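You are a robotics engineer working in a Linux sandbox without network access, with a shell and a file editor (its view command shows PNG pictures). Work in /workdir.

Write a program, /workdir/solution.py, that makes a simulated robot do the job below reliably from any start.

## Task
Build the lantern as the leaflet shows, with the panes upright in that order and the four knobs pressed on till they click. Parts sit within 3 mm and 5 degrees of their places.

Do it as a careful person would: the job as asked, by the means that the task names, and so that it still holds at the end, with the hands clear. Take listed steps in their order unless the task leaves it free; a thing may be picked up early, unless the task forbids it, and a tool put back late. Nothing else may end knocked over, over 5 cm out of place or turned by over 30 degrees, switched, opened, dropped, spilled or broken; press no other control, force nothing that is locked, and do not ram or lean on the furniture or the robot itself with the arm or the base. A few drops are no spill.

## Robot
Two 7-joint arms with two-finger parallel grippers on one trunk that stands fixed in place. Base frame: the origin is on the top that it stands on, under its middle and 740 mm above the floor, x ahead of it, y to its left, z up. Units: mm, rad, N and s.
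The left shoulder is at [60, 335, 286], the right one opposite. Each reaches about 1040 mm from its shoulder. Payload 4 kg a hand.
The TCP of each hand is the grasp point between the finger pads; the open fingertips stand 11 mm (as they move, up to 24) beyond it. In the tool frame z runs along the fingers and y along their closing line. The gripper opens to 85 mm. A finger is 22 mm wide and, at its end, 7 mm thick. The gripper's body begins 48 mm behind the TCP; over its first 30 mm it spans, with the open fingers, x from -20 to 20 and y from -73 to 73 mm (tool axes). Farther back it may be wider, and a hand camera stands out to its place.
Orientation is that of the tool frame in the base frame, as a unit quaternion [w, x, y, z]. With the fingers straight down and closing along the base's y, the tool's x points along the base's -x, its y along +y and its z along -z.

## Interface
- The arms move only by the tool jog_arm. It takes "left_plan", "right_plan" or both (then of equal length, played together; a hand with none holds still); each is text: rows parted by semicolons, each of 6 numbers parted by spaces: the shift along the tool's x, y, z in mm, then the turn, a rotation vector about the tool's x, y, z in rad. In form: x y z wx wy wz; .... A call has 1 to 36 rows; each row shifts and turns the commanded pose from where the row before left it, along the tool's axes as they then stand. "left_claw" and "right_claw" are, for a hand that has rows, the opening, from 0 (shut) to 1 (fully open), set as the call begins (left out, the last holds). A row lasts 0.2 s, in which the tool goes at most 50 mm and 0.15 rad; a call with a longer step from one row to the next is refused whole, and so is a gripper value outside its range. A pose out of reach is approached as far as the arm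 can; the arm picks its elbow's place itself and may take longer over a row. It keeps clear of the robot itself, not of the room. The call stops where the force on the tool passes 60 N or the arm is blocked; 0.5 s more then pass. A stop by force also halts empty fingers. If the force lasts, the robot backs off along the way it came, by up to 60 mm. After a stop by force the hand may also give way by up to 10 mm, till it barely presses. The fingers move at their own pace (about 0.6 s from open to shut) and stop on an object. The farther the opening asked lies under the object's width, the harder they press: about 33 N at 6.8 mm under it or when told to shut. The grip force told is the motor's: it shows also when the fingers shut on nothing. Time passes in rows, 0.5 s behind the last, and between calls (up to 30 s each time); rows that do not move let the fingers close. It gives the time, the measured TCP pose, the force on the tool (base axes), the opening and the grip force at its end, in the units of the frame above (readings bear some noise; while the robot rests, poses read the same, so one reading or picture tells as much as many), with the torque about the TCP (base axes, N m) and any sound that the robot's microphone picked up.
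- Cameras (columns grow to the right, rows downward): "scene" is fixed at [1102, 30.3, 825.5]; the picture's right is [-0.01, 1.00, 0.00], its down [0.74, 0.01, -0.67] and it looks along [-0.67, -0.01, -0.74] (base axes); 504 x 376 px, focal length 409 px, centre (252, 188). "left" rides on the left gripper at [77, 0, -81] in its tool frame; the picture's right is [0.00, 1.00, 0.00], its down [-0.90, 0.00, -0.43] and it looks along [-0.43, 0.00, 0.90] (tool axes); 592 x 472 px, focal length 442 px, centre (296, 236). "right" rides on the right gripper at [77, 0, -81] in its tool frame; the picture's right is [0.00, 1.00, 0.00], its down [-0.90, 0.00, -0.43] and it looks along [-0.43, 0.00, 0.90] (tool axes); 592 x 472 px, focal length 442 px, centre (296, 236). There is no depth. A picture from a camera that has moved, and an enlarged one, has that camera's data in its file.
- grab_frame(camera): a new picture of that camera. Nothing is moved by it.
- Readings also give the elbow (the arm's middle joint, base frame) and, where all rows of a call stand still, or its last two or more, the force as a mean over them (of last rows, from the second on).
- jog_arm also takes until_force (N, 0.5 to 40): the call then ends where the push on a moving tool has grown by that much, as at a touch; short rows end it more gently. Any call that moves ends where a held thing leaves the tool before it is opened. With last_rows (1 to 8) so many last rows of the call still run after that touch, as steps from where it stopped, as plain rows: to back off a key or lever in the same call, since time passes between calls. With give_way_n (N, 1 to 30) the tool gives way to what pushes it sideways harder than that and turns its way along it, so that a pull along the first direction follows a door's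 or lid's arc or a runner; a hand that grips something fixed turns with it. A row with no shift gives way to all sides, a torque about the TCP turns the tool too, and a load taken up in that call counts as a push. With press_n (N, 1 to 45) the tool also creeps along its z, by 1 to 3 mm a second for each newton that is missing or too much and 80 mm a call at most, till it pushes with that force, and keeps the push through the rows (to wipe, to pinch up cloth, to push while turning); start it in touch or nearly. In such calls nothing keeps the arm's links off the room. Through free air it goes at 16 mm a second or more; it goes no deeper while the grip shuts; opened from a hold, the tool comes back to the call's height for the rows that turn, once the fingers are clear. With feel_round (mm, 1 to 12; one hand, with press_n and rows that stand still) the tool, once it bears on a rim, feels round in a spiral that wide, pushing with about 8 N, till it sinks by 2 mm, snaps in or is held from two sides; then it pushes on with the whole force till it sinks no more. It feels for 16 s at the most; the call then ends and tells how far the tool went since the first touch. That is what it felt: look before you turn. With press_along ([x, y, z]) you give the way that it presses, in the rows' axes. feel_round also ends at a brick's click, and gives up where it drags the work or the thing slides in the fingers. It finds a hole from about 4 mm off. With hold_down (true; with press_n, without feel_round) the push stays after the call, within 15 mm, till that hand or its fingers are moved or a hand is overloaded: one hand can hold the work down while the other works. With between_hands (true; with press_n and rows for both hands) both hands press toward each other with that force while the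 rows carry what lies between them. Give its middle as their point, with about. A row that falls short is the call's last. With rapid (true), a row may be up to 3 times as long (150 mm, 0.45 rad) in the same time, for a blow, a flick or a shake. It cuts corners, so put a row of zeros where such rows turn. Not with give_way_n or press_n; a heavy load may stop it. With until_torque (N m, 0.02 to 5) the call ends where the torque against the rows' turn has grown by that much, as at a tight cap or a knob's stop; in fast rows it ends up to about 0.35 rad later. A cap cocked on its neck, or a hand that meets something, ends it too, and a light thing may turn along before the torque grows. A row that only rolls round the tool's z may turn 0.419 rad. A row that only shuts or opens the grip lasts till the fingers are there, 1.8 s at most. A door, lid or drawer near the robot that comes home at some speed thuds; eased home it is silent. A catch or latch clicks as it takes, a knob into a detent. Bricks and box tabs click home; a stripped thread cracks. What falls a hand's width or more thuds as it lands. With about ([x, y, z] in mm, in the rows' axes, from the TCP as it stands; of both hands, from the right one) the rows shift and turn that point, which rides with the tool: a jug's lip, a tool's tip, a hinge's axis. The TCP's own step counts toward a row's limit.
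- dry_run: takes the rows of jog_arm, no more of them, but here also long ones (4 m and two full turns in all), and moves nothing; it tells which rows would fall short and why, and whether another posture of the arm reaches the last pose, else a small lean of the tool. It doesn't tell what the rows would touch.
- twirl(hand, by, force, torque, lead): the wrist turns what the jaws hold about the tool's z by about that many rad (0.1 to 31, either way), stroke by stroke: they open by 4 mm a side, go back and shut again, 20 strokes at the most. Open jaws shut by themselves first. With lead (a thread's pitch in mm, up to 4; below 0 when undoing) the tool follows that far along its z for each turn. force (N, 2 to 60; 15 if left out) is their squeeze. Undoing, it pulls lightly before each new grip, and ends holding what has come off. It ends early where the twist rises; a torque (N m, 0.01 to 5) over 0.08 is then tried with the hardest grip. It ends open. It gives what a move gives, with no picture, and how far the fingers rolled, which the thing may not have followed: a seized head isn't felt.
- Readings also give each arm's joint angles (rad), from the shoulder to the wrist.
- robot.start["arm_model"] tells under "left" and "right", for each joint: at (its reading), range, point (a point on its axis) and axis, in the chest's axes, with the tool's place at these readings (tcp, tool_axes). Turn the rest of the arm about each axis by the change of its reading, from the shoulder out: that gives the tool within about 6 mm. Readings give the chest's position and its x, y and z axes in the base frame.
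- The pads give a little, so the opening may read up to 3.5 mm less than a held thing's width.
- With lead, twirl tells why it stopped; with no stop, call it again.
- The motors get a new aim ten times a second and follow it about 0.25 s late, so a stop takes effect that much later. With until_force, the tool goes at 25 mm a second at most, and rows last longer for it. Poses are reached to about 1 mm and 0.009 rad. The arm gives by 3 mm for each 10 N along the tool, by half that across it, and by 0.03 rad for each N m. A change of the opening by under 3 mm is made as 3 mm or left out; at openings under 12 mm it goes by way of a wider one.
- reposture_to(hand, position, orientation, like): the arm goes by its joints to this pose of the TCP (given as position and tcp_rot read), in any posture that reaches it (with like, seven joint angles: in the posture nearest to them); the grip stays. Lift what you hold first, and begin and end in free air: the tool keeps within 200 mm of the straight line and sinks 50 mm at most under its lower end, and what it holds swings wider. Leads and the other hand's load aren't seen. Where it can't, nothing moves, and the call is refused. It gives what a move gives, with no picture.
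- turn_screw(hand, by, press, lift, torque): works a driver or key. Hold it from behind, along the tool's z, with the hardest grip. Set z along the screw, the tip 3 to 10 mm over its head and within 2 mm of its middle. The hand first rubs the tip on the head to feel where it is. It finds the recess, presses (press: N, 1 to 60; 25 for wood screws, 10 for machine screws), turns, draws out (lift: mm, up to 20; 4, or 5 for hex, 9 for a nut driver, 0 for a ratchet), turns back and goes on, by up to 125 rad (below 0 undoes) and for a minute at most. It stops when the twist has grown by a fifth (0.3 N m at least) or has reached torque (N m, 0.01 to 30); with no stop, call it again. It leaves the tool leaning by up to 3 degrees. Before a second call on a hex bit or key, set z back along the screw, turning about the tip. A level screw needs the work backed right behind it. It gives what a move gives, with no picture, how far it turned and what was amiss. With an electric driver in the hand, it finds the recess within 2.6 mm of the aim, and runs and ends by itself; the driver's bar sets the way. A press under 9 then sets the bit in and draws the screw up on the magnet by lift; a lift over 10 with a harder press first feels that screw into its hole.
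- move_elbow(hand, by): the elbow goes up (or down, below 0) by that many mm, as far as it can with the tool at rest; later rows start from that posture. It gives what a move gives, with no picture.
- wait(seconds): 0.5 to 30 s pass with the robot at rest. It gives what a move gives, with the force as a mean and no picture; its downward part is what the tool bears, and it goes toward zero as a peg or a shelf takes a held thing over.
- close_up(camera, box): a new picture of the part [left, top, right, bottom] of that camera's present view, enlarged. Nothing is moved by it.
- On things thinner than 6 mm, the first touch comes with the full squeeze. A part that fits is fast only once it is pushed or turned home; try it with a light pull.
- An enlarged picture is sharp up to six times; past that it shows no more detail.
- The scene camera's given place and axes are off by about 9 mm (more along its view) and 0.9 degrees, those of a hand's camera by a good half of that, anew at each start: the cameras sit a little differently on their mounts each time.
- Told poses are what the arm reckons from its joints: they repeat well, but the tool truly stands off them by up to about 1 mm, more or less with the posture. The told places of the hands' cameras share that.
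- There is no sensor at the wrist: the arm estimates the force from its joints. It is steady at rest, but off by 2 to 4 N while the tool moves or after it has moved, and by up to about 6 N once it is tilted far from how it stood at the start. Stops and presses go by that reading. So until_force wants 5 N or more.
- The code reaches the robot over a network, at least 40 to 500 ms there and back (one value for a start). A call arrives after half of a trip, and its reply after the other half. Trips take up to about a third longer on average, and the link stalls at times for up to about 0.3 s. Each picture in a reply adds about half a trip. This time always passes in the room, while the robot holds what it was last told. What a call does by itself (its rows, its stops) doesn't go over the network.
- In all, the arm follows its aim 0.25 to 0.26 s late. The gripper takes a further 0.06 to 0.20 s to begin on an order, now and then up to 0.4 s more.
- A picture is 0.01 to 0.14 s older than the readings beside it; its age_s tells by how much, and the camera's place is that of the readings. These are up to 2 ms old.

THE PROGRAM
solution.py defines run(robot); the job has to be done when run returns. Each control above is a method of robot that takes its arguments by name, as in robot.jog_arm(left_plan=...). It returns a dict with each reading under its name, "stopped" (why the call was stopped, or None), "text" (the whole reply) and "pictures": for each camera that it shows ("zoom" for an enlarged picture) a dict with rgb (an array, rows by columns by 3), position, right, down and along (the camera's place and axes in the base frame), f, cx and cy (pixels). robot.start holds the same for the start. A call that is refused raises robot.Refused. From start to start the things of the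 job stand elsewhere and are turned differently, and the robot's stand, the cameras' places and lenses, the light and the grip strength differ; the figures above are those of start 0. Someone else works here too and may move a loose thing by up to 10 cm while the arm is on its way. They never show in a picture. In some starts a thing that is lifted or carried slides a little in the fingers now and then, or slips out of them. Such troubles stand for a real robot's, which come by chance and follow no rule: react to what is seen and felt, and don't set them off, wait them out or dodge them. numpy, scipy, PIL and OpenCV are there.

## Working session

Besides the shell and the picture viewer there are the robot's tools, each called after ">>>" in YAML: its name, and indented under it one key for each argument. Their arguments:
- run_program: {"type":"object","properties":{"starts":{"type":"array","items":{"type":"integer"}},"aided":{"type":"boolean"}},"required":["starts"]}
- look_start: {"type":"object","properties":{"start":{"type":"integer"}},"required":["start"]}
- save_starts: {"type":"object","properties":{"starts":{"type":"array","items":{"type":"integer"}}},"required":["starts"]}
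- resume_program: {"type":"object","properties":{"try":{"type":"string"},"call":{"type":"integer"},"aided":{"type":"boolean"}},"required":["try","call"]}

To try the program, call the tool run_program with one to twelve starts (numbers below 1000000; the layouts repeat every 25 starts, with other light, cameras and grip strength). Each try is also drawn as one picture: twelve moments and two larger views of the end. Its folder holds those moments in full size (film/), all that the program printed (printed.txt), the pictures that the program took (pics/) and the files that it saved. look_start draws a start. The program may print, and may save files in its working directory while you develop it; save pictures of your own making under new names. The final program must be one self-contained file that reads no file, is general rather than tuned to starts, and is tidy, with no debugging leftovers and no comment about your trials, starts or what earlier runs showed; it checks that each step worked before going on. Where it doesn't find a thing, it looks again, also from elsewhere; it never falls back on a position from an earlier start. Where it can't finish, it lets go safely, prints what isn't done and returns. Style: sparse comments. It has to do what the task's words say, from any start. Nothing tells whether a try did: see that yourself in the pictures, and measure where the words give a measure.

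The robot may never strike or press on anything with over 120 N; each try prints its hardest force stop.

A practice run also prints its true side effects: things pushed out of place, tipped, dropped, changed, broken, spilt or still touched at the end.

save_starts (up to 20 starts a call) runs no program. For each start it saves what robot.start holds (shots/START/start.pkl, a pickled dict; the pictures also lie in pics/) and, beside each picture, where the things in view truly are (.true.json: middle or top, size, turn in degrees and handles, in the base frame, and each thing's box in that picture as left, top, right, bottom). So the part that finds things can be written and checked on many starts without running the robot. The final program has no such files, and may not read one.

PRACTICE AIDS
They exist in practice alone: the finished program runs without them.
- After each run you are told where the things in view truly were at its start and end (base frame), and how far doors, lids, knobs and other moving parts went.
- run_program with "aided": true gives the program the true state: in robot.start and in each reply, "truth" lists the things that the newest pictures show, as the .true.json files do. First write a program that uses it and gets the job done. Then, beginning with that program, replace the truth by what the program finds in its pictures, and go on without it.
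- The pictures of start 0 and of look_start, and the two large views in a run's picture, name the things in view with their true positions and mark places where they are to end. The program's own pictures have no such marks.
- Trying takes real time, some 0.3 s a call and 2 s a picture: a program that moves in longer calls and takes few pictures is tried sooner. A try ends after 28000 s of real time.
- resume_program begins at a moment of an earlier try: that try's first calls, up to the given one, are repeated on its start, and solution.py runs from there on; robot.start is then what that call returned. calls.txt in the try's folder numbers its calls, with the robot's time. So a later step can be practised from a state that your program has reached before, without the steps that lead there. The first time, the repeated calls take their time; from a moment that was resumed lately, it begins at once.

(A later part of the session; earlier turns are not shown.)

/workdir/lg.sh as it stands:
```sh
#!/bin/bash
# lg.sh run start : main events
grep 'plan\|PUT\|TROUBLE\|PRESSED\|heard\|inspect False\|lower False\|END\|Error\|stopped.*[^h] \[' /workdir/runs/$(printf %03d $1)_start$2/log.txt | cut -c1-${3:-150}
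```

```bash
cd /workdir && grep -v "^ " v/s1.txt | head -60 && wc -l src/*
```

```text
0 ok t912 cpu27 maxplan1.5 takes 22 {'drop post': 1, 'noway': 1, 'right arm found no free way': 1, 'drop frame': 1, 'drop knob': 3, 'knob stop': 2}
1 FAIL at 8: the leaf pane lies where no hand can take it t662 cpu28 maxplan2.3 takes 27 {'drop post': 3, 'post stop': 3, 'noway': 6, 'str0.6': 3, 'right arm found no free way': 2, 'drop pane': 1, 'leaf pane lies where no hand can take it': 14}
2 FAIL at 9: the snowflake pane lies where no hand can take it t852 cpu46 maxplan3.2 takes 34 {'drop post': 6, 'post stop': 6, 'noway': 2, 'str0.6': 1, 'drop pane': 1, 'snowflake pane lies where no hand can take it': 14}
3 ok t882 cpu36 maxplan3.5 takes 22 {'noway': 5, 'str0.6': 1, 'right arm found no free way': 3, 'drop frame': 1, 'drop knob': 2, 'knob stop': 2}
4 ok t1054 cpu44 maxplan3.0 takes 28 {'drop tealight': 2, 'drop post': 7, 'post stop': 2, 'noway': 3, 'right arm found no free way': 3}
5 FAIL at 9: the snowflake pane lies where no hand can take it t636 cpu33 maxplan3.1 takes 27 {'drop tealight': 1, 'tealight stop': 1, 'noway': 7, 'str0.6': 2, 'drop post': 1, 'post stop': 1, 'right arm found no free way': 1, 'drop pane': 1, 'snowflake pane lies where no hand can take it': 14}
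6 ok t842 cpu35 maxplan4.3 takes 20 {'drop tealight': 2, 'tealight stop': 2, 'noway': 1, 'drop knob': 1, 'knob stop': 1}
7 ok t686 cpu18 maxplan1.7 takes 15 {'noway': 1, 'str0.6': 1, 'drop frame': 1}
8 ok t853 cpu29 maxplan2.8 takes 21 {'drop post': 2, 'post stop': 1, 'str1.4': 1, 'noway': 1, 'right arm found no free way': 1, 'drop frame': 1, 'drop knob': 2}
9 FAIL at 7: the left arm found no free way t696 cpu41 maxplan3.8 takes 17 {'tealight stop': 1, 'str1.4': 1, 'drop post': 2, 'post stop': 5, 'noway': 13, 'right arm found no free way': 1, 'drop pane': 1, 'left arm found no free way': 13, 'there is no place for sun pane': 1}
10 FAIL at 13: the knob lies where no hand can take it t926 cpu52 maxplan2.6 takes 28 {'noway': 1, 'str0.6': 1, 'drop knob': 2, 'knob lies where no hand can take it': 15}
11 ok t802 cpu27 maxplan2.2 takes 21 {'drop post': 1, 'post stop': 2, 'str1.4': 1, 'noway': 3, 'right arm found no free way': 3, 'drop frame': 1}
12 ok t938 cpu29 maxplan1.9 takes 24 {'drop tealight': 1, 'tealight stop': 1, 'drop post': 2, 'post stop': 4, 'str1.4': 1, 'noway': 1, 'right arm found no free way': 1, 'drop knob': 1}
13 ok t831 cpu24 maxplan1.7 takes 20 {'drop post': 1, 'noway': 2, 'post stop': 2, 'right arm found no free way': 1, 'drop frame': 1, 'knob stop': 1}
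14 FAIL at 6: the blossom pane lies where no hand can take it t808 cpu29 maxplan1.8 takes 23 {'drop post': 2, 'noway': 11, 'str0.6': 5, 'post stop': 3, 'left arm found no free way': 2, 'drop pane': 3, 'blossom pane stop': 4, 'right arm found no free way': 1, 'blossom pane lies where no hand can take it': 7}
15 FAIL at 7: the sun pane does not sit in its place t831 cpu27 maxplan1.7 takes 21 {'drop tealight': 2, 'noway': 5, 'str0.6': 2, 'drop pane': 2, 'sun pane stop': 12, 'left arm found no free way': 1}
16 ok t1170 cpu46 maxplan1.6 takes 31 {'drop post': 3, 'post stop': 8, 'noway': 3, 'right arm found no free way': 3, 'drop frame': 1, 'drop knob': 1, 'knob stop': 1}
17 FAIL at 6: the blossom pane lies where no hand can take it t524 cpu27 maxplan1.9 takes 23 {'str1.4': 2, 'drop post': 1, 'post stop': 3, 'drop pane': 1, 'blossom pane lies where no hand can take it': 14}
18 ok t1057 cpu38 maxplan1.8 takes 28 {'drop post': 6, 'post stop': 6, 'str1.4': 1, 'noway': 2, 'right arm found no free way': 2}
19 ok t922 cpu31 maxplan1.8 takes 24 {'drop post': 4, 'post stop': 4, 'noway': 4, 'str0.6': 1, 'right arm found no free way': 3, 'str1.4': 1}
20 FAIL at 5: the post lies where no hand can take it t389 cpu27 maxplan1.4 takes 18 {'drop post': 1, 'str1.4': 1, 'post lies where no hand can take it': 14}
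21 FAIL at 8: the leaf pane does not sit in its place t1087 cpu51 maxplan2.1 takes 28 {'drop post': 5, 'noway': 9, 'post stop': 3, 'str0.6': 3, 'SHORT': 1, 'str1.4': 1, 'drop pane': 5, 'leaf pane stop': 8, 'left arm found no free way': 2}
22 ok t710 cpu18 maxplan1.3 takes 17 {'drop tealight': 1, 'noway': 4, 'str0.6': 1, 'right arm found no free way': 2}
23 ok t1252 cpu54 maxplan4.4 takes 30 {'drop tealight': 2, 'drop post': 1, 'SHORT': 1, 'fingers did not get round post': 1, 'str1.4': 3, 'noway': 6, 'str0.6': 2, 'post stop': 3, 'right arm found no free way': 3, 'drop knob': 4, 'knob stop': 4}
24 ok t1366 cpu40 maxplan1.7 takes 34 {'drop post': 2, 'post stop': 6, 'noway': 3, 'str1.4': 1, 'right arm found no free way': 2, 'drop knob': 6, 'knob stop': 4}
  232 src/a_geom.py
  122 src/b_shapes.py
  325 src/c_vision.py
  350 src/d_arm.py
  294 src/e_bench.py
  106 src/f_plan.py
  354 src/g_build.py
 1783 total
```

```bash
cd /workdir && ./lg.sh 20 9 | head -120
```

```text
[c70 t140 v20] inspect False tealight c[506.5 804.6  15.3] yaw-3.8 lean140.0/-94
[c82 t156 v24] inspect False tealight c[488.8 897.1  34.3] yaw-0.5 lean90.0/-91
[c88 t165 v26] inspect False tealight c[536.1 955.3  23.6] yaw177.3 lean45.0/87
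[c96 t183 v29] plan tealight left tilt 120 True [-13.32   0.     3.31] 51 [663.35  -1.14  31.56   0.28  -0.1    1.06] cpu 38
[c108 t211 v30] TROUBLE the left arm found no free way
[c108 t211 v30] TROUBLE the left arm found no free way
[c108 t211 v30] TROUBLE the left arm found no free way
[c108 t211 v30] TROUBLE the left arm found no free way
[c108 t211 v30] TROUBLE the left arm found no free way
[c108 t211 v30] TROUBLE the left arm found no free way
[c108 t211 v30] TROUBLE the left arm found no free way
[c108 t211 v30] TROUBLE the left arm found no free way
[c108 t211 v30] TROUBLE the left arm found no free way
[c108 t211 v30] TROUBLE the left arm found no free way
[c108 t211 v30] TROUBLE the left arm found no free way
[c108 t211 v30] TROUBLE the left arm found no free way
[c108 t211 v30] TROUBLE the left arm found no free way
[c108 t211 v30] TROUBLE the left arm found no free way
[c108 t211 v30] TROUBLE the left arm found no free way
[c112 t239 v30]     jog_arm None ['heard: thud, thud']
[c116 t247 v30] END cpu 47.058844045
```

```bash
cd /workdir && cat src/a_geom.py src/b_shapes.py
```

```text
"""Builds the lantern kit: tealight, posts, panes, frame and knobs. Units: mm, rad, N."""
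import copy
import itertools
from collections import namedtuple
from functools import lru_cache

import cv2
import numpy as np
from scipy import ndimage
from scipy.optimize import least_squares
from scipy.spatial.transform import Rotation

X, Y, Z = np.eye(3)
DEG = np.pi / 180
CORNERS = np.array([(-1, -1), (1, -1), (1, 1), (-1, 1)], float)
norm = np.linalg.norm
rng = np.random.default_rng(0)


class Trouble(Exception):
    """A step did not work; it may be tried again."""


# ---------------------------------------------------------------- geometry

def unit(v):
    return v / np.maximum(norm(v, axis=-1, keepdims=True), 1e-9)


def turn(vector):
    return cv2.Rodrigues(np.array(vector, float))[0]


def rotvec(R):
    return cv2.Rodrigues(np.ascontiguousarray(R))[0].ravel()


def heading(angle):
    return np.array([np.cos(angle), np.sin(angle), 0.0])


def bearing(v):
    return np.arctan2(v[..., 1], v[..., 0])


def between(a, b):
    return np.arccos(np.clip(unit(a) @ unit(b), -1, 1))


def wrap(angle):
    return (angle + np.pi) % (2 * np.pi) - np.pi


def swing(a, b):
    """The shortest rotation that takes direction a to direction b."""
    axis = np.cross(a, b)
    return turn((unit(axis) if norm(axis) > 1e-9 else X) * between(a, b))


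def flat(v):
    return np.asarray(v, float) * (1, 1, 0)


class Pose:
    """A place and a turn, or a batch of them."""

    def __init__(self, p=(0, 0, 0), R=None):
        self.p = np.array(p, float)
        self.R = np.eye(3) if R is None else R

    x = property(lambda self: self.R[..., 0])
    y = property(lambda self: self.R[..., 1])
    z = property(lambda self: self.R[..., 2])

    def __getitem__(self, which):
        return Pose(self.p[which], self.R[which])

    def __matmul__(self, other):
        if isinstance(other, Pose):
            return Pose((self.R @ other.p[..., None])[..., 0] + self.p, self.R @ other.R)
        points = np.asarray(other, float)
        return points @ self.R.swapaxes(-1, -2) + (self.p if points.ndim == 1 else self.p[..., None, :])

    def inv(self):
        return Pose(-self.p @ self.R, self.R.T)

    def local(self, points):
        return (points - self.p) @ self.R

    def shifted(self, by):
        return Pose(self.p + by, self.R)

    def twisted(self, twist):
        return Pose(self.p + twist[:3], turn(twist[3:]) @ self.R)

    def toward(self, other, share):
        return self.twisted(share * np.r_[other.p - self.p, rotvec(other.R @ self.R.T)])


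def stack(poses):
    return Pose([pose.p for pose in poses], np.array([pose.R for pose in poses]))


def twist_between(a, b):
    return 2 * np.arcsin(np.minimum(norm(a.R - b.R, axis=(-2, -1)) / 8 ** 0.5, 1))


def apart(a, b):
    return norm(a.p - b.p, axis=-1) + 100 * twist_between(a, b)


def standing(p, yaw=0.0):
    return Pose(p, turn(Z * yaw))


def spins(count):
    return [standing((0, 0, 0), 2 * np.pi * k / count) for k in range(count)]


def tilted(degrees):
    return Pose(R=turn(Y * degrees * DEG))


def freedom(shifts=(), turns=()):
    """The twists that a fit may use, each as long as the doubt about it."""
    return np.array([np.r_[s, 0, 0, 0] for s in shifts] + [np.r_[0, 0, 0, t] for t in turns], float)


class Solid:
    """A box, a rod along z or a ball, given by its half sizes."""

    def __init__(self, kind, pose, half):
        self.kind = kind
        self.pose = pose if isinstance(pose, Pose) else Pose(pose)
        self.half = np.array(half, float)

    def at(self, pose):
        return Solid(self.kind, pose @ self.pose, self.half)

    def grown(self, by):
        return Solid(self.kind, self.pose, self.half + by)

    def distance(self, points):
        q = self.pose.local(points)
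        if self.kind == 'ball':
            return norm(q, axis=1) - self.half[0]
        if self.kind == 'rod':
            d = np.c_[norm(q[:, :2], axis=1), abs(q[:, 2])] - self.half[1:]
        else:
            d = abs(q) - self.half
        return norm(np.maximum(d, 0), axis=1) + np.minimum(d.max(1), 0)

    def hides(self, points, eye):
        half = self.half - 0.08
        q = self.pose.local(points)
        d = self.pose.local(eye) - q + 1e-7
        a, b = (-half - q) / d, (half - q) / d
        enter, leave = np.minimum(a, b).max(1), np.maximum(a, b).min(1)
        if self.kind != 'box':
            k = 3 if self.kind == 'ball' else 2
            q, d = q[:, :k], d[:, :k]
            dd, qd = (d * d).sum(1), (q * d).sum(1)
            root = np.sqrt(np.maximum(qd ** 2 - dd * ((q * q).sum(1) - half[0] ** 2), 0))
            enter, leave = np.maximum(enter, (-qd - root) / dd), np.minimum(leave, (root - qd) / dd)
        return np.maximum(enter, 0) < np.minimum(leave, 1)


def box(low, high):
    low, high = np.array(low, float), np.array(high, float)
    return Solid('box', (low + high) / 2, abs(high - low) / 2)


def rod(radius, low, high, x=0.0, y=0.0):
    return Solid('rod', (x, y, (low + high) / 2), (radius, radius, (high - low) / 2))


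def ball(radius, centre):
    return Solid('ball', centre, (radius,) * 3)


def hidden(points, eye, solids):
    out = np.zeros(len(points), bool)
    rays = unit(points - eye)
    for solid in solids:
        away = solid.pose.p - eye
        near = ~out & (away @ away - (rays @ away) ** 2 < solid.half @ solid.half)
        if near.any():
            out[near] = solid.hides(points[near], eye)
    return out


# Edges are rows of a point and the edge's direction there.
def line(a, b, step):
    a, b = np.array(a, float), np.array(b, float)
    n = max(2, int(norm(b - a) / step))
    return np.c_[a + np.outer((np.arange(n) + 1) / (n + 1), b - a), np.tile(unit(b - a), (n, 1))]


def loop(corners, z, step):
    return np.vstack([line((*a, z), (*b, z), step) for a, b in zip(corners, np.roll(corners, -1, 0))])


def square(half, z, step, centre=(0, 0)):
    return loop(CORNERS * half + centre, z, step)


def ring(radius, z, centre=(0, 0)):
    angles = np.linspace(0, 2 * np.pi, int(16 + 2.5 * radius), endpoint=False)
    c, s = np.cos(angles), np.sin(angles)
    return np.c_[centre[0] + radius * c, centre[1] + radius * s, z + 0 * c, -s, c, 0 * c]


def moved(edges, pose):
    return np.c_[pose @ edges[:, :3], edges[:, 3:] @ pose.R.T]


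def contour(profile, eye):
    """The outline that a body of revolution, given as (radius, height) pairs, shows to eye."""
    profile = np.array(profile, float)
    normals = unit(np.diff(profile, axis=0)[:, ::-1] * (1, -1))
    out = [np.zeros((0, 6))]
    for k, ((r, z), (r2, z2), (nr, nz)) in enumerate(zip(profile, profile[1:], normals)):
        cos = (r - nz * (eye[2] - z) / max(nr, 1e-6)) / max(norm(eye[:2]), 1e-6)
        if abs(cos) < 1:
            for side in (-1, 1):
                way = heading(bearing(eye) + side * np.arccos(cos))
                out.append(line(way * r + Z * z, way * r2 + Z * z2, 1.5))
        if k and normals[k - 1, 1] < nz:
            rim = ring(r, z)
            sight = np.c_[rim[:, :2] @ eye[:2] / r - r, eye[2] - rim[:, 2]]
            out.append(rim[(sight @ normals[k - 1]) * (sight @ normals[k]) < 0])
    return np.vstack(out)


# ---------------------------------------------------------------- the kit

class Shape:
    """What a thing is made of: solids, sharp edges, turned surfaces, and points that have or lack its colour."""

    def __init__(self, name, colour, solids, edges, lathes=(), halo=(7, 7, 7), cues=None):
        self.name, self.colour, self.solids, self.lathes = name, colour, solids, lathes
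        self.edges = np.vstack(edges)
        self.hull = np.vstack([self.edges] + [ring(r, z)[::3] for profile in lathes for r, z in profile])[:, :3]
        cube = np.array(list(itertools.product((-1, 1), repeat=3)))
        self.corners = np.vstack([s.pose @ (cube * s.half) for s in solids])
        low, high = self.corners.min(0), self.corners.max(0)
        self.centre, self.radius = (low + high) / 2, norm(high - low) / 2
        if cues is None:
            cloud = rng.uniform(low - halo, high + halo, (20000, 3))
            gap = np.min([s.distance(cloud) for s in solids], axis=0) / max(halo)
            cues = {(colour, 1): cloud[gap < 0][:150], (colour, -1): cloud[(gap > 0.5) & (gap < 1)][:150]}
        self.cues, self.inside = cues, cues[colour, 1]

    def outline(self, eye):
        return np.vstack([self.edges] + [contour(profile, eye) for profile in self.lathes])


class Thing:
    def __init__(self, shape, pose):
        self.shape, self.pose = shape, pose

    centre = property(lambda self: self.pose @ self.shape.centre)
    corners = property(lambda self: self.pose @ self.shape.corners)
    solids = property(lambda self: [s.at(self.pose) for s in self.shape.solids])
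    lean = property(lambda self: between(self.pose.z, Z))


def solids_of(things):
    return [s for thing in things for s in thing.solids]


def copies(things, change=Pose()):
    return [Thing(t.shape, change @ t.pose) for t in things]


def displace(things, change):
    for thing in things:
        thing.pose = change @ thing.pose


def assembly(name, colour, things):
    keys = sorted({key for t in things for key in t.shape.cues})
    cues = {key: rng.permutation(np.vstack([t.pose @ t.shape.cues[key] for t in things if key in t.shape.cues]))
            for key in keys}
    edges = [moved(t.shape.edges[::4 if k else 1], t.pose) for k, t in enumerate(things)]
    return Shape(name, colour, solids_of(things), edges, cues=cues)


def pane(name, colour):
    rim = CORNERS * (37.5, 1.5)
    return Shape(name, colour, [box((-37.5, -1.5, 0), (37.5, 1.5, 99))],
                 [loop(rim, z, 4) for z in (0, 99)] + [line((*c, 0), (*c, 99), 4) for c in rim]
                 + [line((x, -1.2, z), (x, 1.2, z), 0.4) for x in (-37.5, 37.5) for z in (0, 99)], halo=(12, 0, 12))


PITCH, DECK, TENON, BODY, PIN, FRAME_THICK, RECESS = 42.0, 20.0, 12.0, 100.0, 118.0, 10.0, 4.0
QUARTERS = spins(4)

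BASE = Shape('base', 'brown', [box((-56, -56, 0), (56, 56, DECK - 0.6))],
             [square(55.7, DECK, 6), square(56, 0, 12), ring(19.4, DECK - 0.5)]
             + [square(5.4, DECK - 0.6, 1.5, c * PITCH) for c in CORNERS], halo=(14, 14, 0))

SECTION = np.array([(-8, -8), (8, -8), (8, -2.15), (4, -2.15), (4, 2.15), (8, 2.15), (8, 8),
                    (2.15, 8), (2.15, 4), (-2.15, 4), (-2.15, 8), (-8, 8)]).clip(-7.92, 7.92)
POST = Shape('post', 'tan',
             [box((-7.92, -7.92, 0), (x, y, BODY)) for x, y in ((7.92, -2.15), (4, 4), (-2.15, 7.92))]
             + [box((2.15, 2.15, 0), (7.92, 7.92, BODY)), box((-5, -5, -TENON), (5, 5, 0)), rod(3.5, BODY, PIN - 1.2)],
             [loop(SECTION, 0, 1.5), loop(SECTION, BODY, 1), square(5, -TENON, 1), ring(2.3, PIN)]
             + [line((*c, 0), (*c, BODY), 5) for c in SECTION if abs(c).max() > 7],
             [[(3.5, BODY), (3.5, PIN - 1.2), (2.3, PIN)]])

FRAME = Shape('frame', 'brown',
              [box((-56, 32, 0), (56, 56, FRAME_THICK)).at(quarter) for quarter in QUARTERS],
              [square(half, z, step) for half in (56, 32) for z, step in ((0, 8), (FRAME_THICK, 4))]
              + [ring(4.1, FRAME_THICK, c * PITCH) for c in CORNERS], halo=(12, 12, 0))

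TEALIGHT = Shape('tealight', 'white', [rod(18.3, 0.2, 15.8), rod(3, 16, 30)], [ring(18.3, 0.2), ring(18.3, 15.8)],
                 [[(18.5, 0), (18.5, 16)], [(1.8, 17), (4.4, 22), (3.2, 29), (0.1, 35)]])

KNOB_HEIGHT = 22.0
KNOB = Shape('knob', 'gold', [rod(8.2, 0, 8.9), rod(9.2, 11.3, 15), rod(7.7, 10, 18.9), rod(4, 18, 21.4)],
             [ring(8.25, 0.1), ring(4.6, 0), ring(8.2, 9.1)],
             [[(8.5, 0.5), (8.5, 8.7)], [(7.9, 9.4), (9.2, 11.3), (9.7, 14.1), (7.9, 18.9), (4.1, 21.5), (0.1, 22)]], halo=(5, 5, 5))

# In the leaflet's order, anticlockwise from above.
PANES = [pane('blossom pane', 'pink'), pane('sun pane', 'yellow'), pane('leaf pane', 'green'), pane('snowflake pane', 'blue')]

HOLES = [Pose((x, 75, 16)) for x in (-78, -26, 26, 78)]
POST_BOARD = Shape('post board', 'board', [box((-110, -120, 0), (110, 120, 16))],
                   [loop(CORNERS * (110, 120), z, 5) for z in (0, 16)] + [moved(square(5.5, 0, 1.5), hole) for hole in HOLES],
                   halo=(20, 20, 0))
POST_RACK = assembly('post rack', 'tan', [Thing(POST_BOARD, Pose())] + [Thing(POST, hole) for hole in HOLES])

SLOTS = [Pose((-75, y, 9)) for y in (-87, -29, 29, 87)]
PANE_BOARD = Shape('pane board', 'board', [box((-120, -120, 0), (120, 120, 9))]
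                   + [box((-30, 2 * s, 0), (30, 8 * s, 16)).at(slot) for slot in SLOTS for s in (-1, 1)],
                   [square(120, z, 5) for z in (0, 9)]
                   + [moved(loop(CORNERS * (30, 3) + (0, y), 16, 4), slot) for slot in SLOTS for y in (-5, 5)], halo=(20, 20, 0))
PANE_RACK = assembly('pane rack', 'stained', [Thing(PANE_BOARD, Pose())] + [Thing(pane('pane', 'stained'), s) for s in SLOTS])

LEAFLET = Shape('leaflet', 'paper', [box((-210, 0, -3), (210, 297, 0))],
                [loop(CORNERS * (210, 148.5) + (0, 148.5), 0, 10)], halo=(30, 30, 0))
LEAFLET_REST = Pose((0, 0, 2), turn(X * 62 * DEG))
LEAFLET.cues['paper', 0.6] = rng.uniform((-210, 0, 0), (210, 297, 0), (150, 3))
LEAFLET.cues['paper', -0.7] = rng.uniform((15, 30, 0), (190, 100, 0), (150, 3))  # its two dark figures

STEPS = [TEALIGHT] + [POST] * 4 + PANES + [FRAME] + [KNOB] * 4

# Where the parts belong, in the base's frame.
POST_SEATS = [q @ Pose((-PITCH, -PITCH, DECK)) for q in QUARTERS]
PANE_SEATS = [q @ Pose((0, -PITCH, DECK)) for q in QUARTERS]
KNOB_SEATS = [seat.shifted(Z * (BODY + FRAME_THICK)) for seat in POST_SEATS]
FRAME_SEAT = Pose(Z * (DECK + BODY))
TEALIGHT_SEAT = Pose(Z * (DECK - RECESS))
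```

```bash
cd /workdir && cat src/d_arm.py
```

```text
# ---------------------------------------------------------------- the arms

HAND_DOWN = np.diag([1.0, -1.0, -1.0])
LENS = Pose((77, 0, -81.25), turn((-0.349, -0.349, 1.5426)))
FULL_OPEN, STANDOFF = 85.0, 50.0
UPPER_ARM, FOREARM, WRIST, NEAREST, FARTHEST = 421.0, 314.0, 310.0, 250.0, 725.0
PALM = [rod(46, -330, -72), box((40, -16, -122), (102, 16, -72)), box((30, -48, -170), (72, 48, -140))]


def fingertip(width):
    """How far the fingertips stand beyond the TCP at this opening."""
    return min(24.0, np.sqrt(57 ** 2 - (width / 2 - 5) ** 2) - 32)


def linkage(width):
    """The joints of one finger as (y, z): inner and outer pivot, elbow, outer and inner end."""
    link = np.array([width / 2 - 5, np.sqrt(57 ** 2 - (width / 2 - 5) ** 2)])
    inner, outer = np.array([12.7, -77]), np.array([30.6, -83.5])
    return inner, outer, outer + 31.8 * heading(bearing(link) - 56 * DEG)[:2], outer + link + (0, 0.1), inner + link


@lru_cache
def finger_points(width):
    tip = fingertip(width)
    pads = [(x, y, tip - z) for x in np.linspace(-11, 11, 7) for y in (0, 3.5, 7) for z in (0, 4, 9, 16, 24, 34)]
    backs = [(x, 14, tip - z) for x in (-7, 0, 7) for z in (10, 17, 25, 34)]
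    side = np.array(pads + backs) + (0, width / 2, 0)
    return np.vstack([side, side * (1, -1, 1)])


@lru_cache
def hand_balls(width):
    """The hand behind its fingertips, as rows of a centre and a radius."""
    inner, outer, elbow, knuckle, root = linkage(width)
    heel = np.array([width / 2 + 8, fingertip(width) - 40])
    links = ((inner, root, 12), (outer, elbow, 6), (elbow, knuckle, 6), (knuckle, heel, 6))
    side = [(s * x, *p, 8) for a, b, x in links for p in np.linspace(a, b, 6) for s in (-1, 1)]
    side += [(0, 16, -80, 22), (0, 6, -110, 40), (-46, 8, -108, 22), (-46, 8, -128, 22), (54, 32, -155, 22), (54, 11, -155, 22)]
    middle = [(82, 0, -93, 26), (55, 0, -110, 16)] + [(0, 0, z, 54) for z in range(-150, -320, -32)]
    return np.vstack([side, np.array(side) * (1, -1, 1, 1), middle])


def finger_solids(width):
    tip, half = fingertip(width), width / 2
    parts = (((-12, half - 0.7, tip - 39), (12, half + 8, tip + 1)), ((-9, half, tip - 45), (9, half + 17, tip)),
             ((-21, half - 1, -80), (21, half + 38, tip - 35)))
    return [box(np.multiply(a, (1, s, 1)), np.multiply(b, (1, s, 1))) for a, b in parts for s in (-1, 1)]


def dots(points, radius=0.0):
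    return np.c_[points, np.full(len(points), radius)]


def gaps(points, solids, within=80.0):
    """How far each point is from the table and the solids; exact up to within."""
    out = points[:, 2].copy()
    low, high = points.min(0, initial=1e4), points.max(0, initial=-1e4)
    squares = np.einsum('ij,ij->i', points, points)
    for solid in solids:
        centre, reach = solid.pose.p, norm(solid.half) + within
        if norm(centre - centre.clip(low, high)) < reach:
            near = np.flatnonzero(squares - points @ (2 * centre) < reach ** 2 - centre @ centre)
            out[near] = np.minimum(out[near], solid.distance(points[near]))
    return out


def clearance(balls, poses, solids):
    """The least gap between the solids and the balls (rows of a centre and a radius) in each pose."""
    points = poses @ balls[:, :3]
    return (gaps(points.reshape(-1, 3), solids, balls[:, 3].max() + 30).reshape(points.shape[:-1]) - balls[:, 3]).min(-1)


def lean_cost(height):
    """What it costs to point the tool so that its z has this vertical part."""
    lean = np.arccos(np.clip(-height, -1, 1)) / DEG
    return np.where(lean < 66, (lean / 35) ** 2 + (np.maximum(lean - 46, 0) / 8) ** 2, np.inf)


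class Chain:
    """One arm's kinematics."""

    def __init__(self, model, chest):
        self.zero, self.limits = np.array(model['at']), np.array(model['range']).T
        self.points = chest @ model['point']
        self.axes = unit(np.array(model['axis']) @ chest.R.T)
        self.tool = chest @ Pose(model['tcp'], np.array(model['tool_axes']).T)
        self.sense = np.sign(self.axes[0, 2])
        self.foot = flat(self.points[0])
        self.shoulder = self.foot + Z * self.points[1, 2]

    def forward(self, q):
        R, p = np.eye(3), np.zeros(3)
        points, axes = np.empty((7, 3)), np.empty((7, 3))
        for k, angle in enumerate(q - self.zero):
            points[k], axes[k] = R @ self.points[k] + p, R @ self.axes[k]
            R = turn(axes[k] * angle) @ R
            p = points[k] - R @ self.points[k]
        return Pose(p, R) @ self.tool, points, axes

    def solve(self, q, goal):
        """The nearest joint angles that reach the goal, or None."""
        low, high = self.limits[0] + 0.03, self.limits[1] - 0.03
        for _ in range(25):
            tool, points, axes = self.forward(q)
            miss = np.r_[(goal.p - tool.p) / 300, rotvec(goal.R @ tool.R.T)]
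            if norm(miss) < 0.002:
                return q
            slopes = np.r_[np.cross(axes, tool.p - points).T / 300, axes.T]
            for _ in range(2):
                step = slopes.T @ np.linalg.solve(slopes @ slopes.T + 1e-4 * np.eye(6), miss)
                slopes = slopes * ~(((q <= low) & (step < 0)) | ((q >= high) & (step > 0)))
            q = np.clip(q + step * min(1, 0.3 / max(abs(step).max(), 1e-9)), low, high)
        return None

    def polar(self, pose):
        """The wrist's distance and bearing from the arm's foot; the tool's height, lean (two parts) and spin."""
        out = pose.p - WRIST * pose.z - self.foot
        R = turn(-Z * bearing(out)) @ pose.R
        lean = swing(-Z, R[:, 2])
        return np.r_[norm(out[:2]), bearing(out), pose.p[2], rotvec(lean)[:2], bearing(lean.T @ R[:, 0])]

    def from_polar(self, c):
        R = turn(Z * c[1]) @ turn((c[3], c[4], 0)) @ turn(Z * c[5]) @ HAND_DOWN
        return Pose(self.foot + c[0] * heading(c[1]) + WRIST * flat(R[:, 2]) + Z * c[2], R)

    def sketch(self, tools):
        """With the elbow up: the wrist's distance from the shoulder, its bend and rough joint angles."""
        wrist = tools.p - WRIST * tools.z - self.shoulder
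        stretch, out = norm(wrist, axis=-1), unit(flat(wrist))
        d = np.clip(stretch, NEAREST, FARTHEST)
        elbow = np.arccos((d * d - UPPER_ARM ** 2 - FOREARM ** 2) / (2 * UPPER_ARM * FOREARM))
        shoulder = np.arccos(wrist[..., 2] / stretch) - np.arcsin(FOREARM * np.sin(elbow) / d)
        ahead, up = (tools.z * out).sum(-1), tools.z[..., 2]
        bend = np.arccos(np.clip(ahead * np.sin(shoulder + elbow) + up * np.cos(shoulder + elbow), -1, 1))
        spin = wrap(bearing(tools.x * (1 - tools.z[..., 2:]) + tools.z * tools.x[..., 2:]) - bearing(out))
        pitch = wrap(np.arctan2(ahead, up) - shoulder - elbow)
        return stretch, bend, np.stack([self.sense * bearing(out), shoulder, 0 * d, elbow, 0 * d, pitch, self.sense * spin], -1)

    def effort(self, tools):
        """What it costs the arm to take each pose; infinite where it can't."""
        stretch, bend, q = self.sketch(tools)
        strains = (stretch - 685) / 15, (290 - stretch) / 20, (bend - 1.6) * 8, -q[..., 5] * 2, (abs(q[..., 0]) - 1.6) * 4
        cost = lean_cost(tools.z[..., 2]) + (q[..., 6] / 2.4) ** 2 + (tools.y[..., 2] / 0.4) ** 2 + np.maximum(strains, 0).sum(0)
        return np.where((stretch > NEAREST) & (stretch < FARTHEST) & (bend < 1.95), cost, np.inf)

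    def reaches(self, tool, solids):
        q = self.posture(tool) if self.effort(tool) < np.inf else None
        return q is not None and self.leeway(q, solids) > 0

    def posture(self, tool):
        """Joint angles with the elbow up that reach the pose with some room to spare, or None."""
        stretch, _, rough = self.sketch(tool)
        q = self.solve(rough.clip(*self.limits), tool) if NEAREST < stretch < FARTHEST else None
        return q if q is not None and abs(q - rough).max() < 1.3 else None

    def balls(self, q, sway=0.0):
        """The links as balls, which are larger by sway at the elbow."""
        joints = np.c_[self.forward(q)[1][[2, 3, 5]], 52 + sway * np.array([0.5, 1, 0])]
        return np.vstack([np.linspace(joints[0], joints[1], 5), np.linspace(joints[1], joints[2], 7)])

    def leeway(self, q, solids):
        return clearance(self.balls(q, 70), Pose(), solids) - 12


class Arm:
    def __init__(self, robot, name):
        start = robot.start
        self.robot, self.name, self.camera = robot, name, Camera(robot, name)
        self.chain = Chain(start['arm_model'][name], Pose(start['chest position'], np.array(start['chest axes']).T))
        self.offsets = [(self.camera.sight.told @ LENS.inv()).p - start[name + '_position']]
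        self.load = self.grip = None  # the thing held, and its pose in the tool's frame
        self.dropped = None
        self.calibrated = False
        self.clicks = 0  # catches heard to take, less those heard to let go
        self.drifts = [np.zeros(3)]  # how far the tool lately stood off its aim
        self.read(start)
        self.aim = self.tool

    def read(self, reply):
        """Takes over a reply's readings, with the tool's place in the same terms as its camera's."""
        w, x, y, z = reply[self.name + '_tcp_rot']
        self.reply = reply
        self.told = np.array(reply[self.name + '_position'])
        self.place(Pose(self.told + np.median(self.offsets[-9:], axis=0), Rotation.from_quat([x, y, z, w]).as_matrix()))
        self.width, self.squeezing = reply[self.name + '_width'], reply[self.name + '_finger_force'] > 0.8
        self.joints = np.array(reply[self.name + '_joint angles'])
        heard = ' '.join(text for text in reply.get('text', '').splitlines() if text.startswith('heard'))
        self.clicks += heard.count('snap') + heard.count('click') - heard.count('pop')

    def place(self, tool):
        self.tool = tool
        if self.load:
            self.load.pose = tool @ self.grip

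    def plan_text(self, poses):
        steps = [a.inv() @ b for a, b in zip([self.aim] + poses, poses)]
        return '; '.join(' '.join(f'{v:.6f}' for v in np.r_[s.p, Rotation.from_matrix(s.R).as_rotvec()]) for s in steps)

    def jog(self, poses, width=None, **options):
        """Sends the tool through the poses, one a row. Gives why it was stopped, or None."""
        start, stopped = self.aim, None
        if width is not None:
            options[self.name + '_claw'] = float(np.clip(width / FULL_OPEN, 0, 1))
        while poses and not stopped:
            rows, poses = poses[:36], poses[36:]
            self.read(self.robot.jog_arm(**{self.name + '_plan': self.plan_text(rows)}, **options))
            stopped = self.reply['stopped']
            self.aim = min([self.aim] + rows, key=lambda row: apart(row, self.tool)) if stopped else rows[-1]
        if 'the measured one' in str(stopped):
            self.aim = self.tool
        self.track(start, stopped or 'press_n' in options)
        if self.load and (self.width < 1.2 or 'left the tool' in str(stopped)):
            raise self.loss()
        return stopped

    def loss(self):
        self.dropped, self.load = self.load, None
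        return Trouble(f'the {self.dropped.shape.name} slipped out of the fingers')

    def track(self, start, forced):
        """Keeps the reckoned aim in step with the robot's own."""
        moved_far = norm(start.p - self.aim.p) > 45 or twist_between(start, self.aim) > 0.02
        if forced or moved_far or norm(self.tool.p - self.aim.p) > 3:
            share = 1 if twist_between(self.aim, self.tool) > 0.025 else 0 if forced else 0.25
            self.aim = Pose(self.tool.p, self.aim.toward(self.tool, share).R)
            self.drifts = []
        self.drifts.append(self.tool.p - self.aim.p)

    def aiming(self, goal):
        """The aim that brings the tool to a goal close by."""
        return Pose(goal.p - np.mean(self.drifts[-4:], axis=0), goal.R @ self.tool.R.T @ self.aim.R)

    def hold(self, thing, grip):
        self.load, self.grip = thing, grip
        self.place(self.tool)

    def release(self, width):
        self.load = None
        self.set_width(width)

    def way(self, goal, step, start=None):
        start = start or self.aim
        count = int(max(norm(goal.p - start.p) / step, norm(rotvec(goal.R @ start.R.T)) / min(0.14, step / 100))) + 1
        return [start.toward(goal, (k + 1) / count) for k in range(count)]

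    def glide(self, goal, step=15.0, rest=1, **options):
        return self.jog(self.way(goal, step) + [goal] * rest, **options)

    def set_width(self, width):
        self.jog([self.aim] * 4, width)

    def close_on(self, width, gently):
        """Shuts the fingers on a thing this wide; gently, they go only just under its width."""
        for target in (width - 1.4, width - 2.2, width - 3.2, width - 4.2) if gently else (0,):
            if gently:
                self.set_width(width + 5)
            self.set_width(target)
            if self.squeezing:
                break

    def allows(self, poses):
        poses = [poses[k] for k in np.unique(np.linspace(len(poses) - 1, 0, min(len(poses), 36)).astype(int))]
        try:
            return 'fall short' not in self.robot.dry_run(**{self.name + '_plan': self.plan_text(poses)})['text']
        except self.robot.Refused:
            return False

    def bulk(self, width=None):
        width = self.width if width is None else width
        parts = [hand_balls(width), dots(finger_points(width)[::5], 3)]
        if self.load:
            parts.append(dots(self.grip @ np.vstack([self.load.shape.corners, self.load.shape.inside[:60]]), 1))
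        return np.vstack(parts)

    def routes(self, goal):
        """Ways to the goal that swing round the arm's foot, low ones first."""
        a, b = self.chain.polar(self.aim), self.chain.polar(goal)
        wound = self.chain.sense * self.joints[6]
        a[5] = wound + wrap(a[5] - wound)
        spins = sorted((s for s in b[5] + np.array([0, -2, 2]) * np.pi if abs(s) < 3.9), key=lambda s: abs(s - a[5]) + 2 * abs(s))
        for height in (None, 0, 30, 60, 100, 150, 210, 280):
            for spin, steep in itertools.product(spins, (0,) if height is None else (0, 0.2)):
                end = np.r_[b[:5], spin]
                stops = [a, end]
                if height is not None:
                    stops[1:1] = [a + steep * (end - a), end - steep * (end - a)]
                    stops[1][2] = stops[2][2] = max(a[2], b[2]) + height
                path = []
                for c, d in zip(stops, stops[1:]):
                    change = d - c
                    length = norm(change[:3] * (1, max(c[0], d[0]), 1))
                    angle = np.hypot(change[1] + change[5], norm(change[3:5]))
                    for s in np.linspace(c, d, int(max(length / 32, angle / 0.13)) + 2)[1:]:
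                        path += self.way(self.chain.from_polar(s), 45, path[-1] if path else None)
                yield path

    def follows(self, path, solids):
        q = self.joints
        least = min(0, self.chain.leeway(q, solids) - 10)
        for pose in path:
            q = self.chain.solve(q, pose)
            if q is None or self.chain.leeway(q, solids) < least:
                return False
        return True

    def travel(self, goal, solids, width=None, margin=25.0):
        """Goes to the goal by a way that keeps clear of the solids."""
        bulk = self.bulk() if width is None else np.vstack([self.bulk(), self.bulk(width)])
        ends = clearance(bulk, stack([self.aim, goal]), solids)
        refusals = 0
        for path in self.routes(goal):
            dense = [a.toward(b, s) for a, b in zip([self.aim] + path, path) for s in (0.5, 1)]
            away = np.array([[norm(pose.p - end.p) for end in (self.aim, goal)] for pose in dense])
            needed = np.minimum(margin, (ends - 1.5 + 0.12 * np.maximum(away - 30, 0)).min(1))
            if refusals < 4 and (clearance(bulk, stack(dense), solids) > needed).all() and self.follows(path, solids):
                if self.allows(path):
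                    eased = [dense[0]] + path[:-1] + [dense[-2], goal, goal]
                    stopped = self.jog(eased, width)
                    if stopped or apart(self.tool, goal) > 12:
                        raise Trouble(f'the {self.name} arm did not arrive ({stopped})')
                    return True
                refusals += 1
        return False

    def reposture(self, goal):
        x, y, z, w = Rotation.from_matrix(goal.R).as_quat()
        self.read(self.robot.reposture_to(hand=self.name, position=goal.p.tolist(), orientation=[w, x, y, z],
                                          like=self.chain.posture(goal).tolist()))
        self.aim = self.tool

    def solids(self, tool=None):
        """The arm as it stands, or as it would stand with its tool there."""
        joints = self.chain.posture(tool) if tool else self.joints
        links = [ball(radius, centre) for *centre, radius in self.chain.balls(joints)]
        return [s.at(tool or self.tool) for s in finger_solids(self.width) + PALM] + links

    def sight(self, tool):
        """The view that the camera would have with the tool there; it holds no fresh picture."""
        self.camera.sight.told = tool @ LENS
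        return self.camera.sight

    def look(self, points=None, border=12.0):
        self.sight(self.tool)
        view = self.camera.shoot(points, border)
        self.place(view.told @ LENS.inv())
        self.offsets.append(self.tool.p - self.told)
        view.blockers = [s.at(self.tool).grown(0 if self.calibrated else 6) for s in finger_solids(self.width)]
        return view
```

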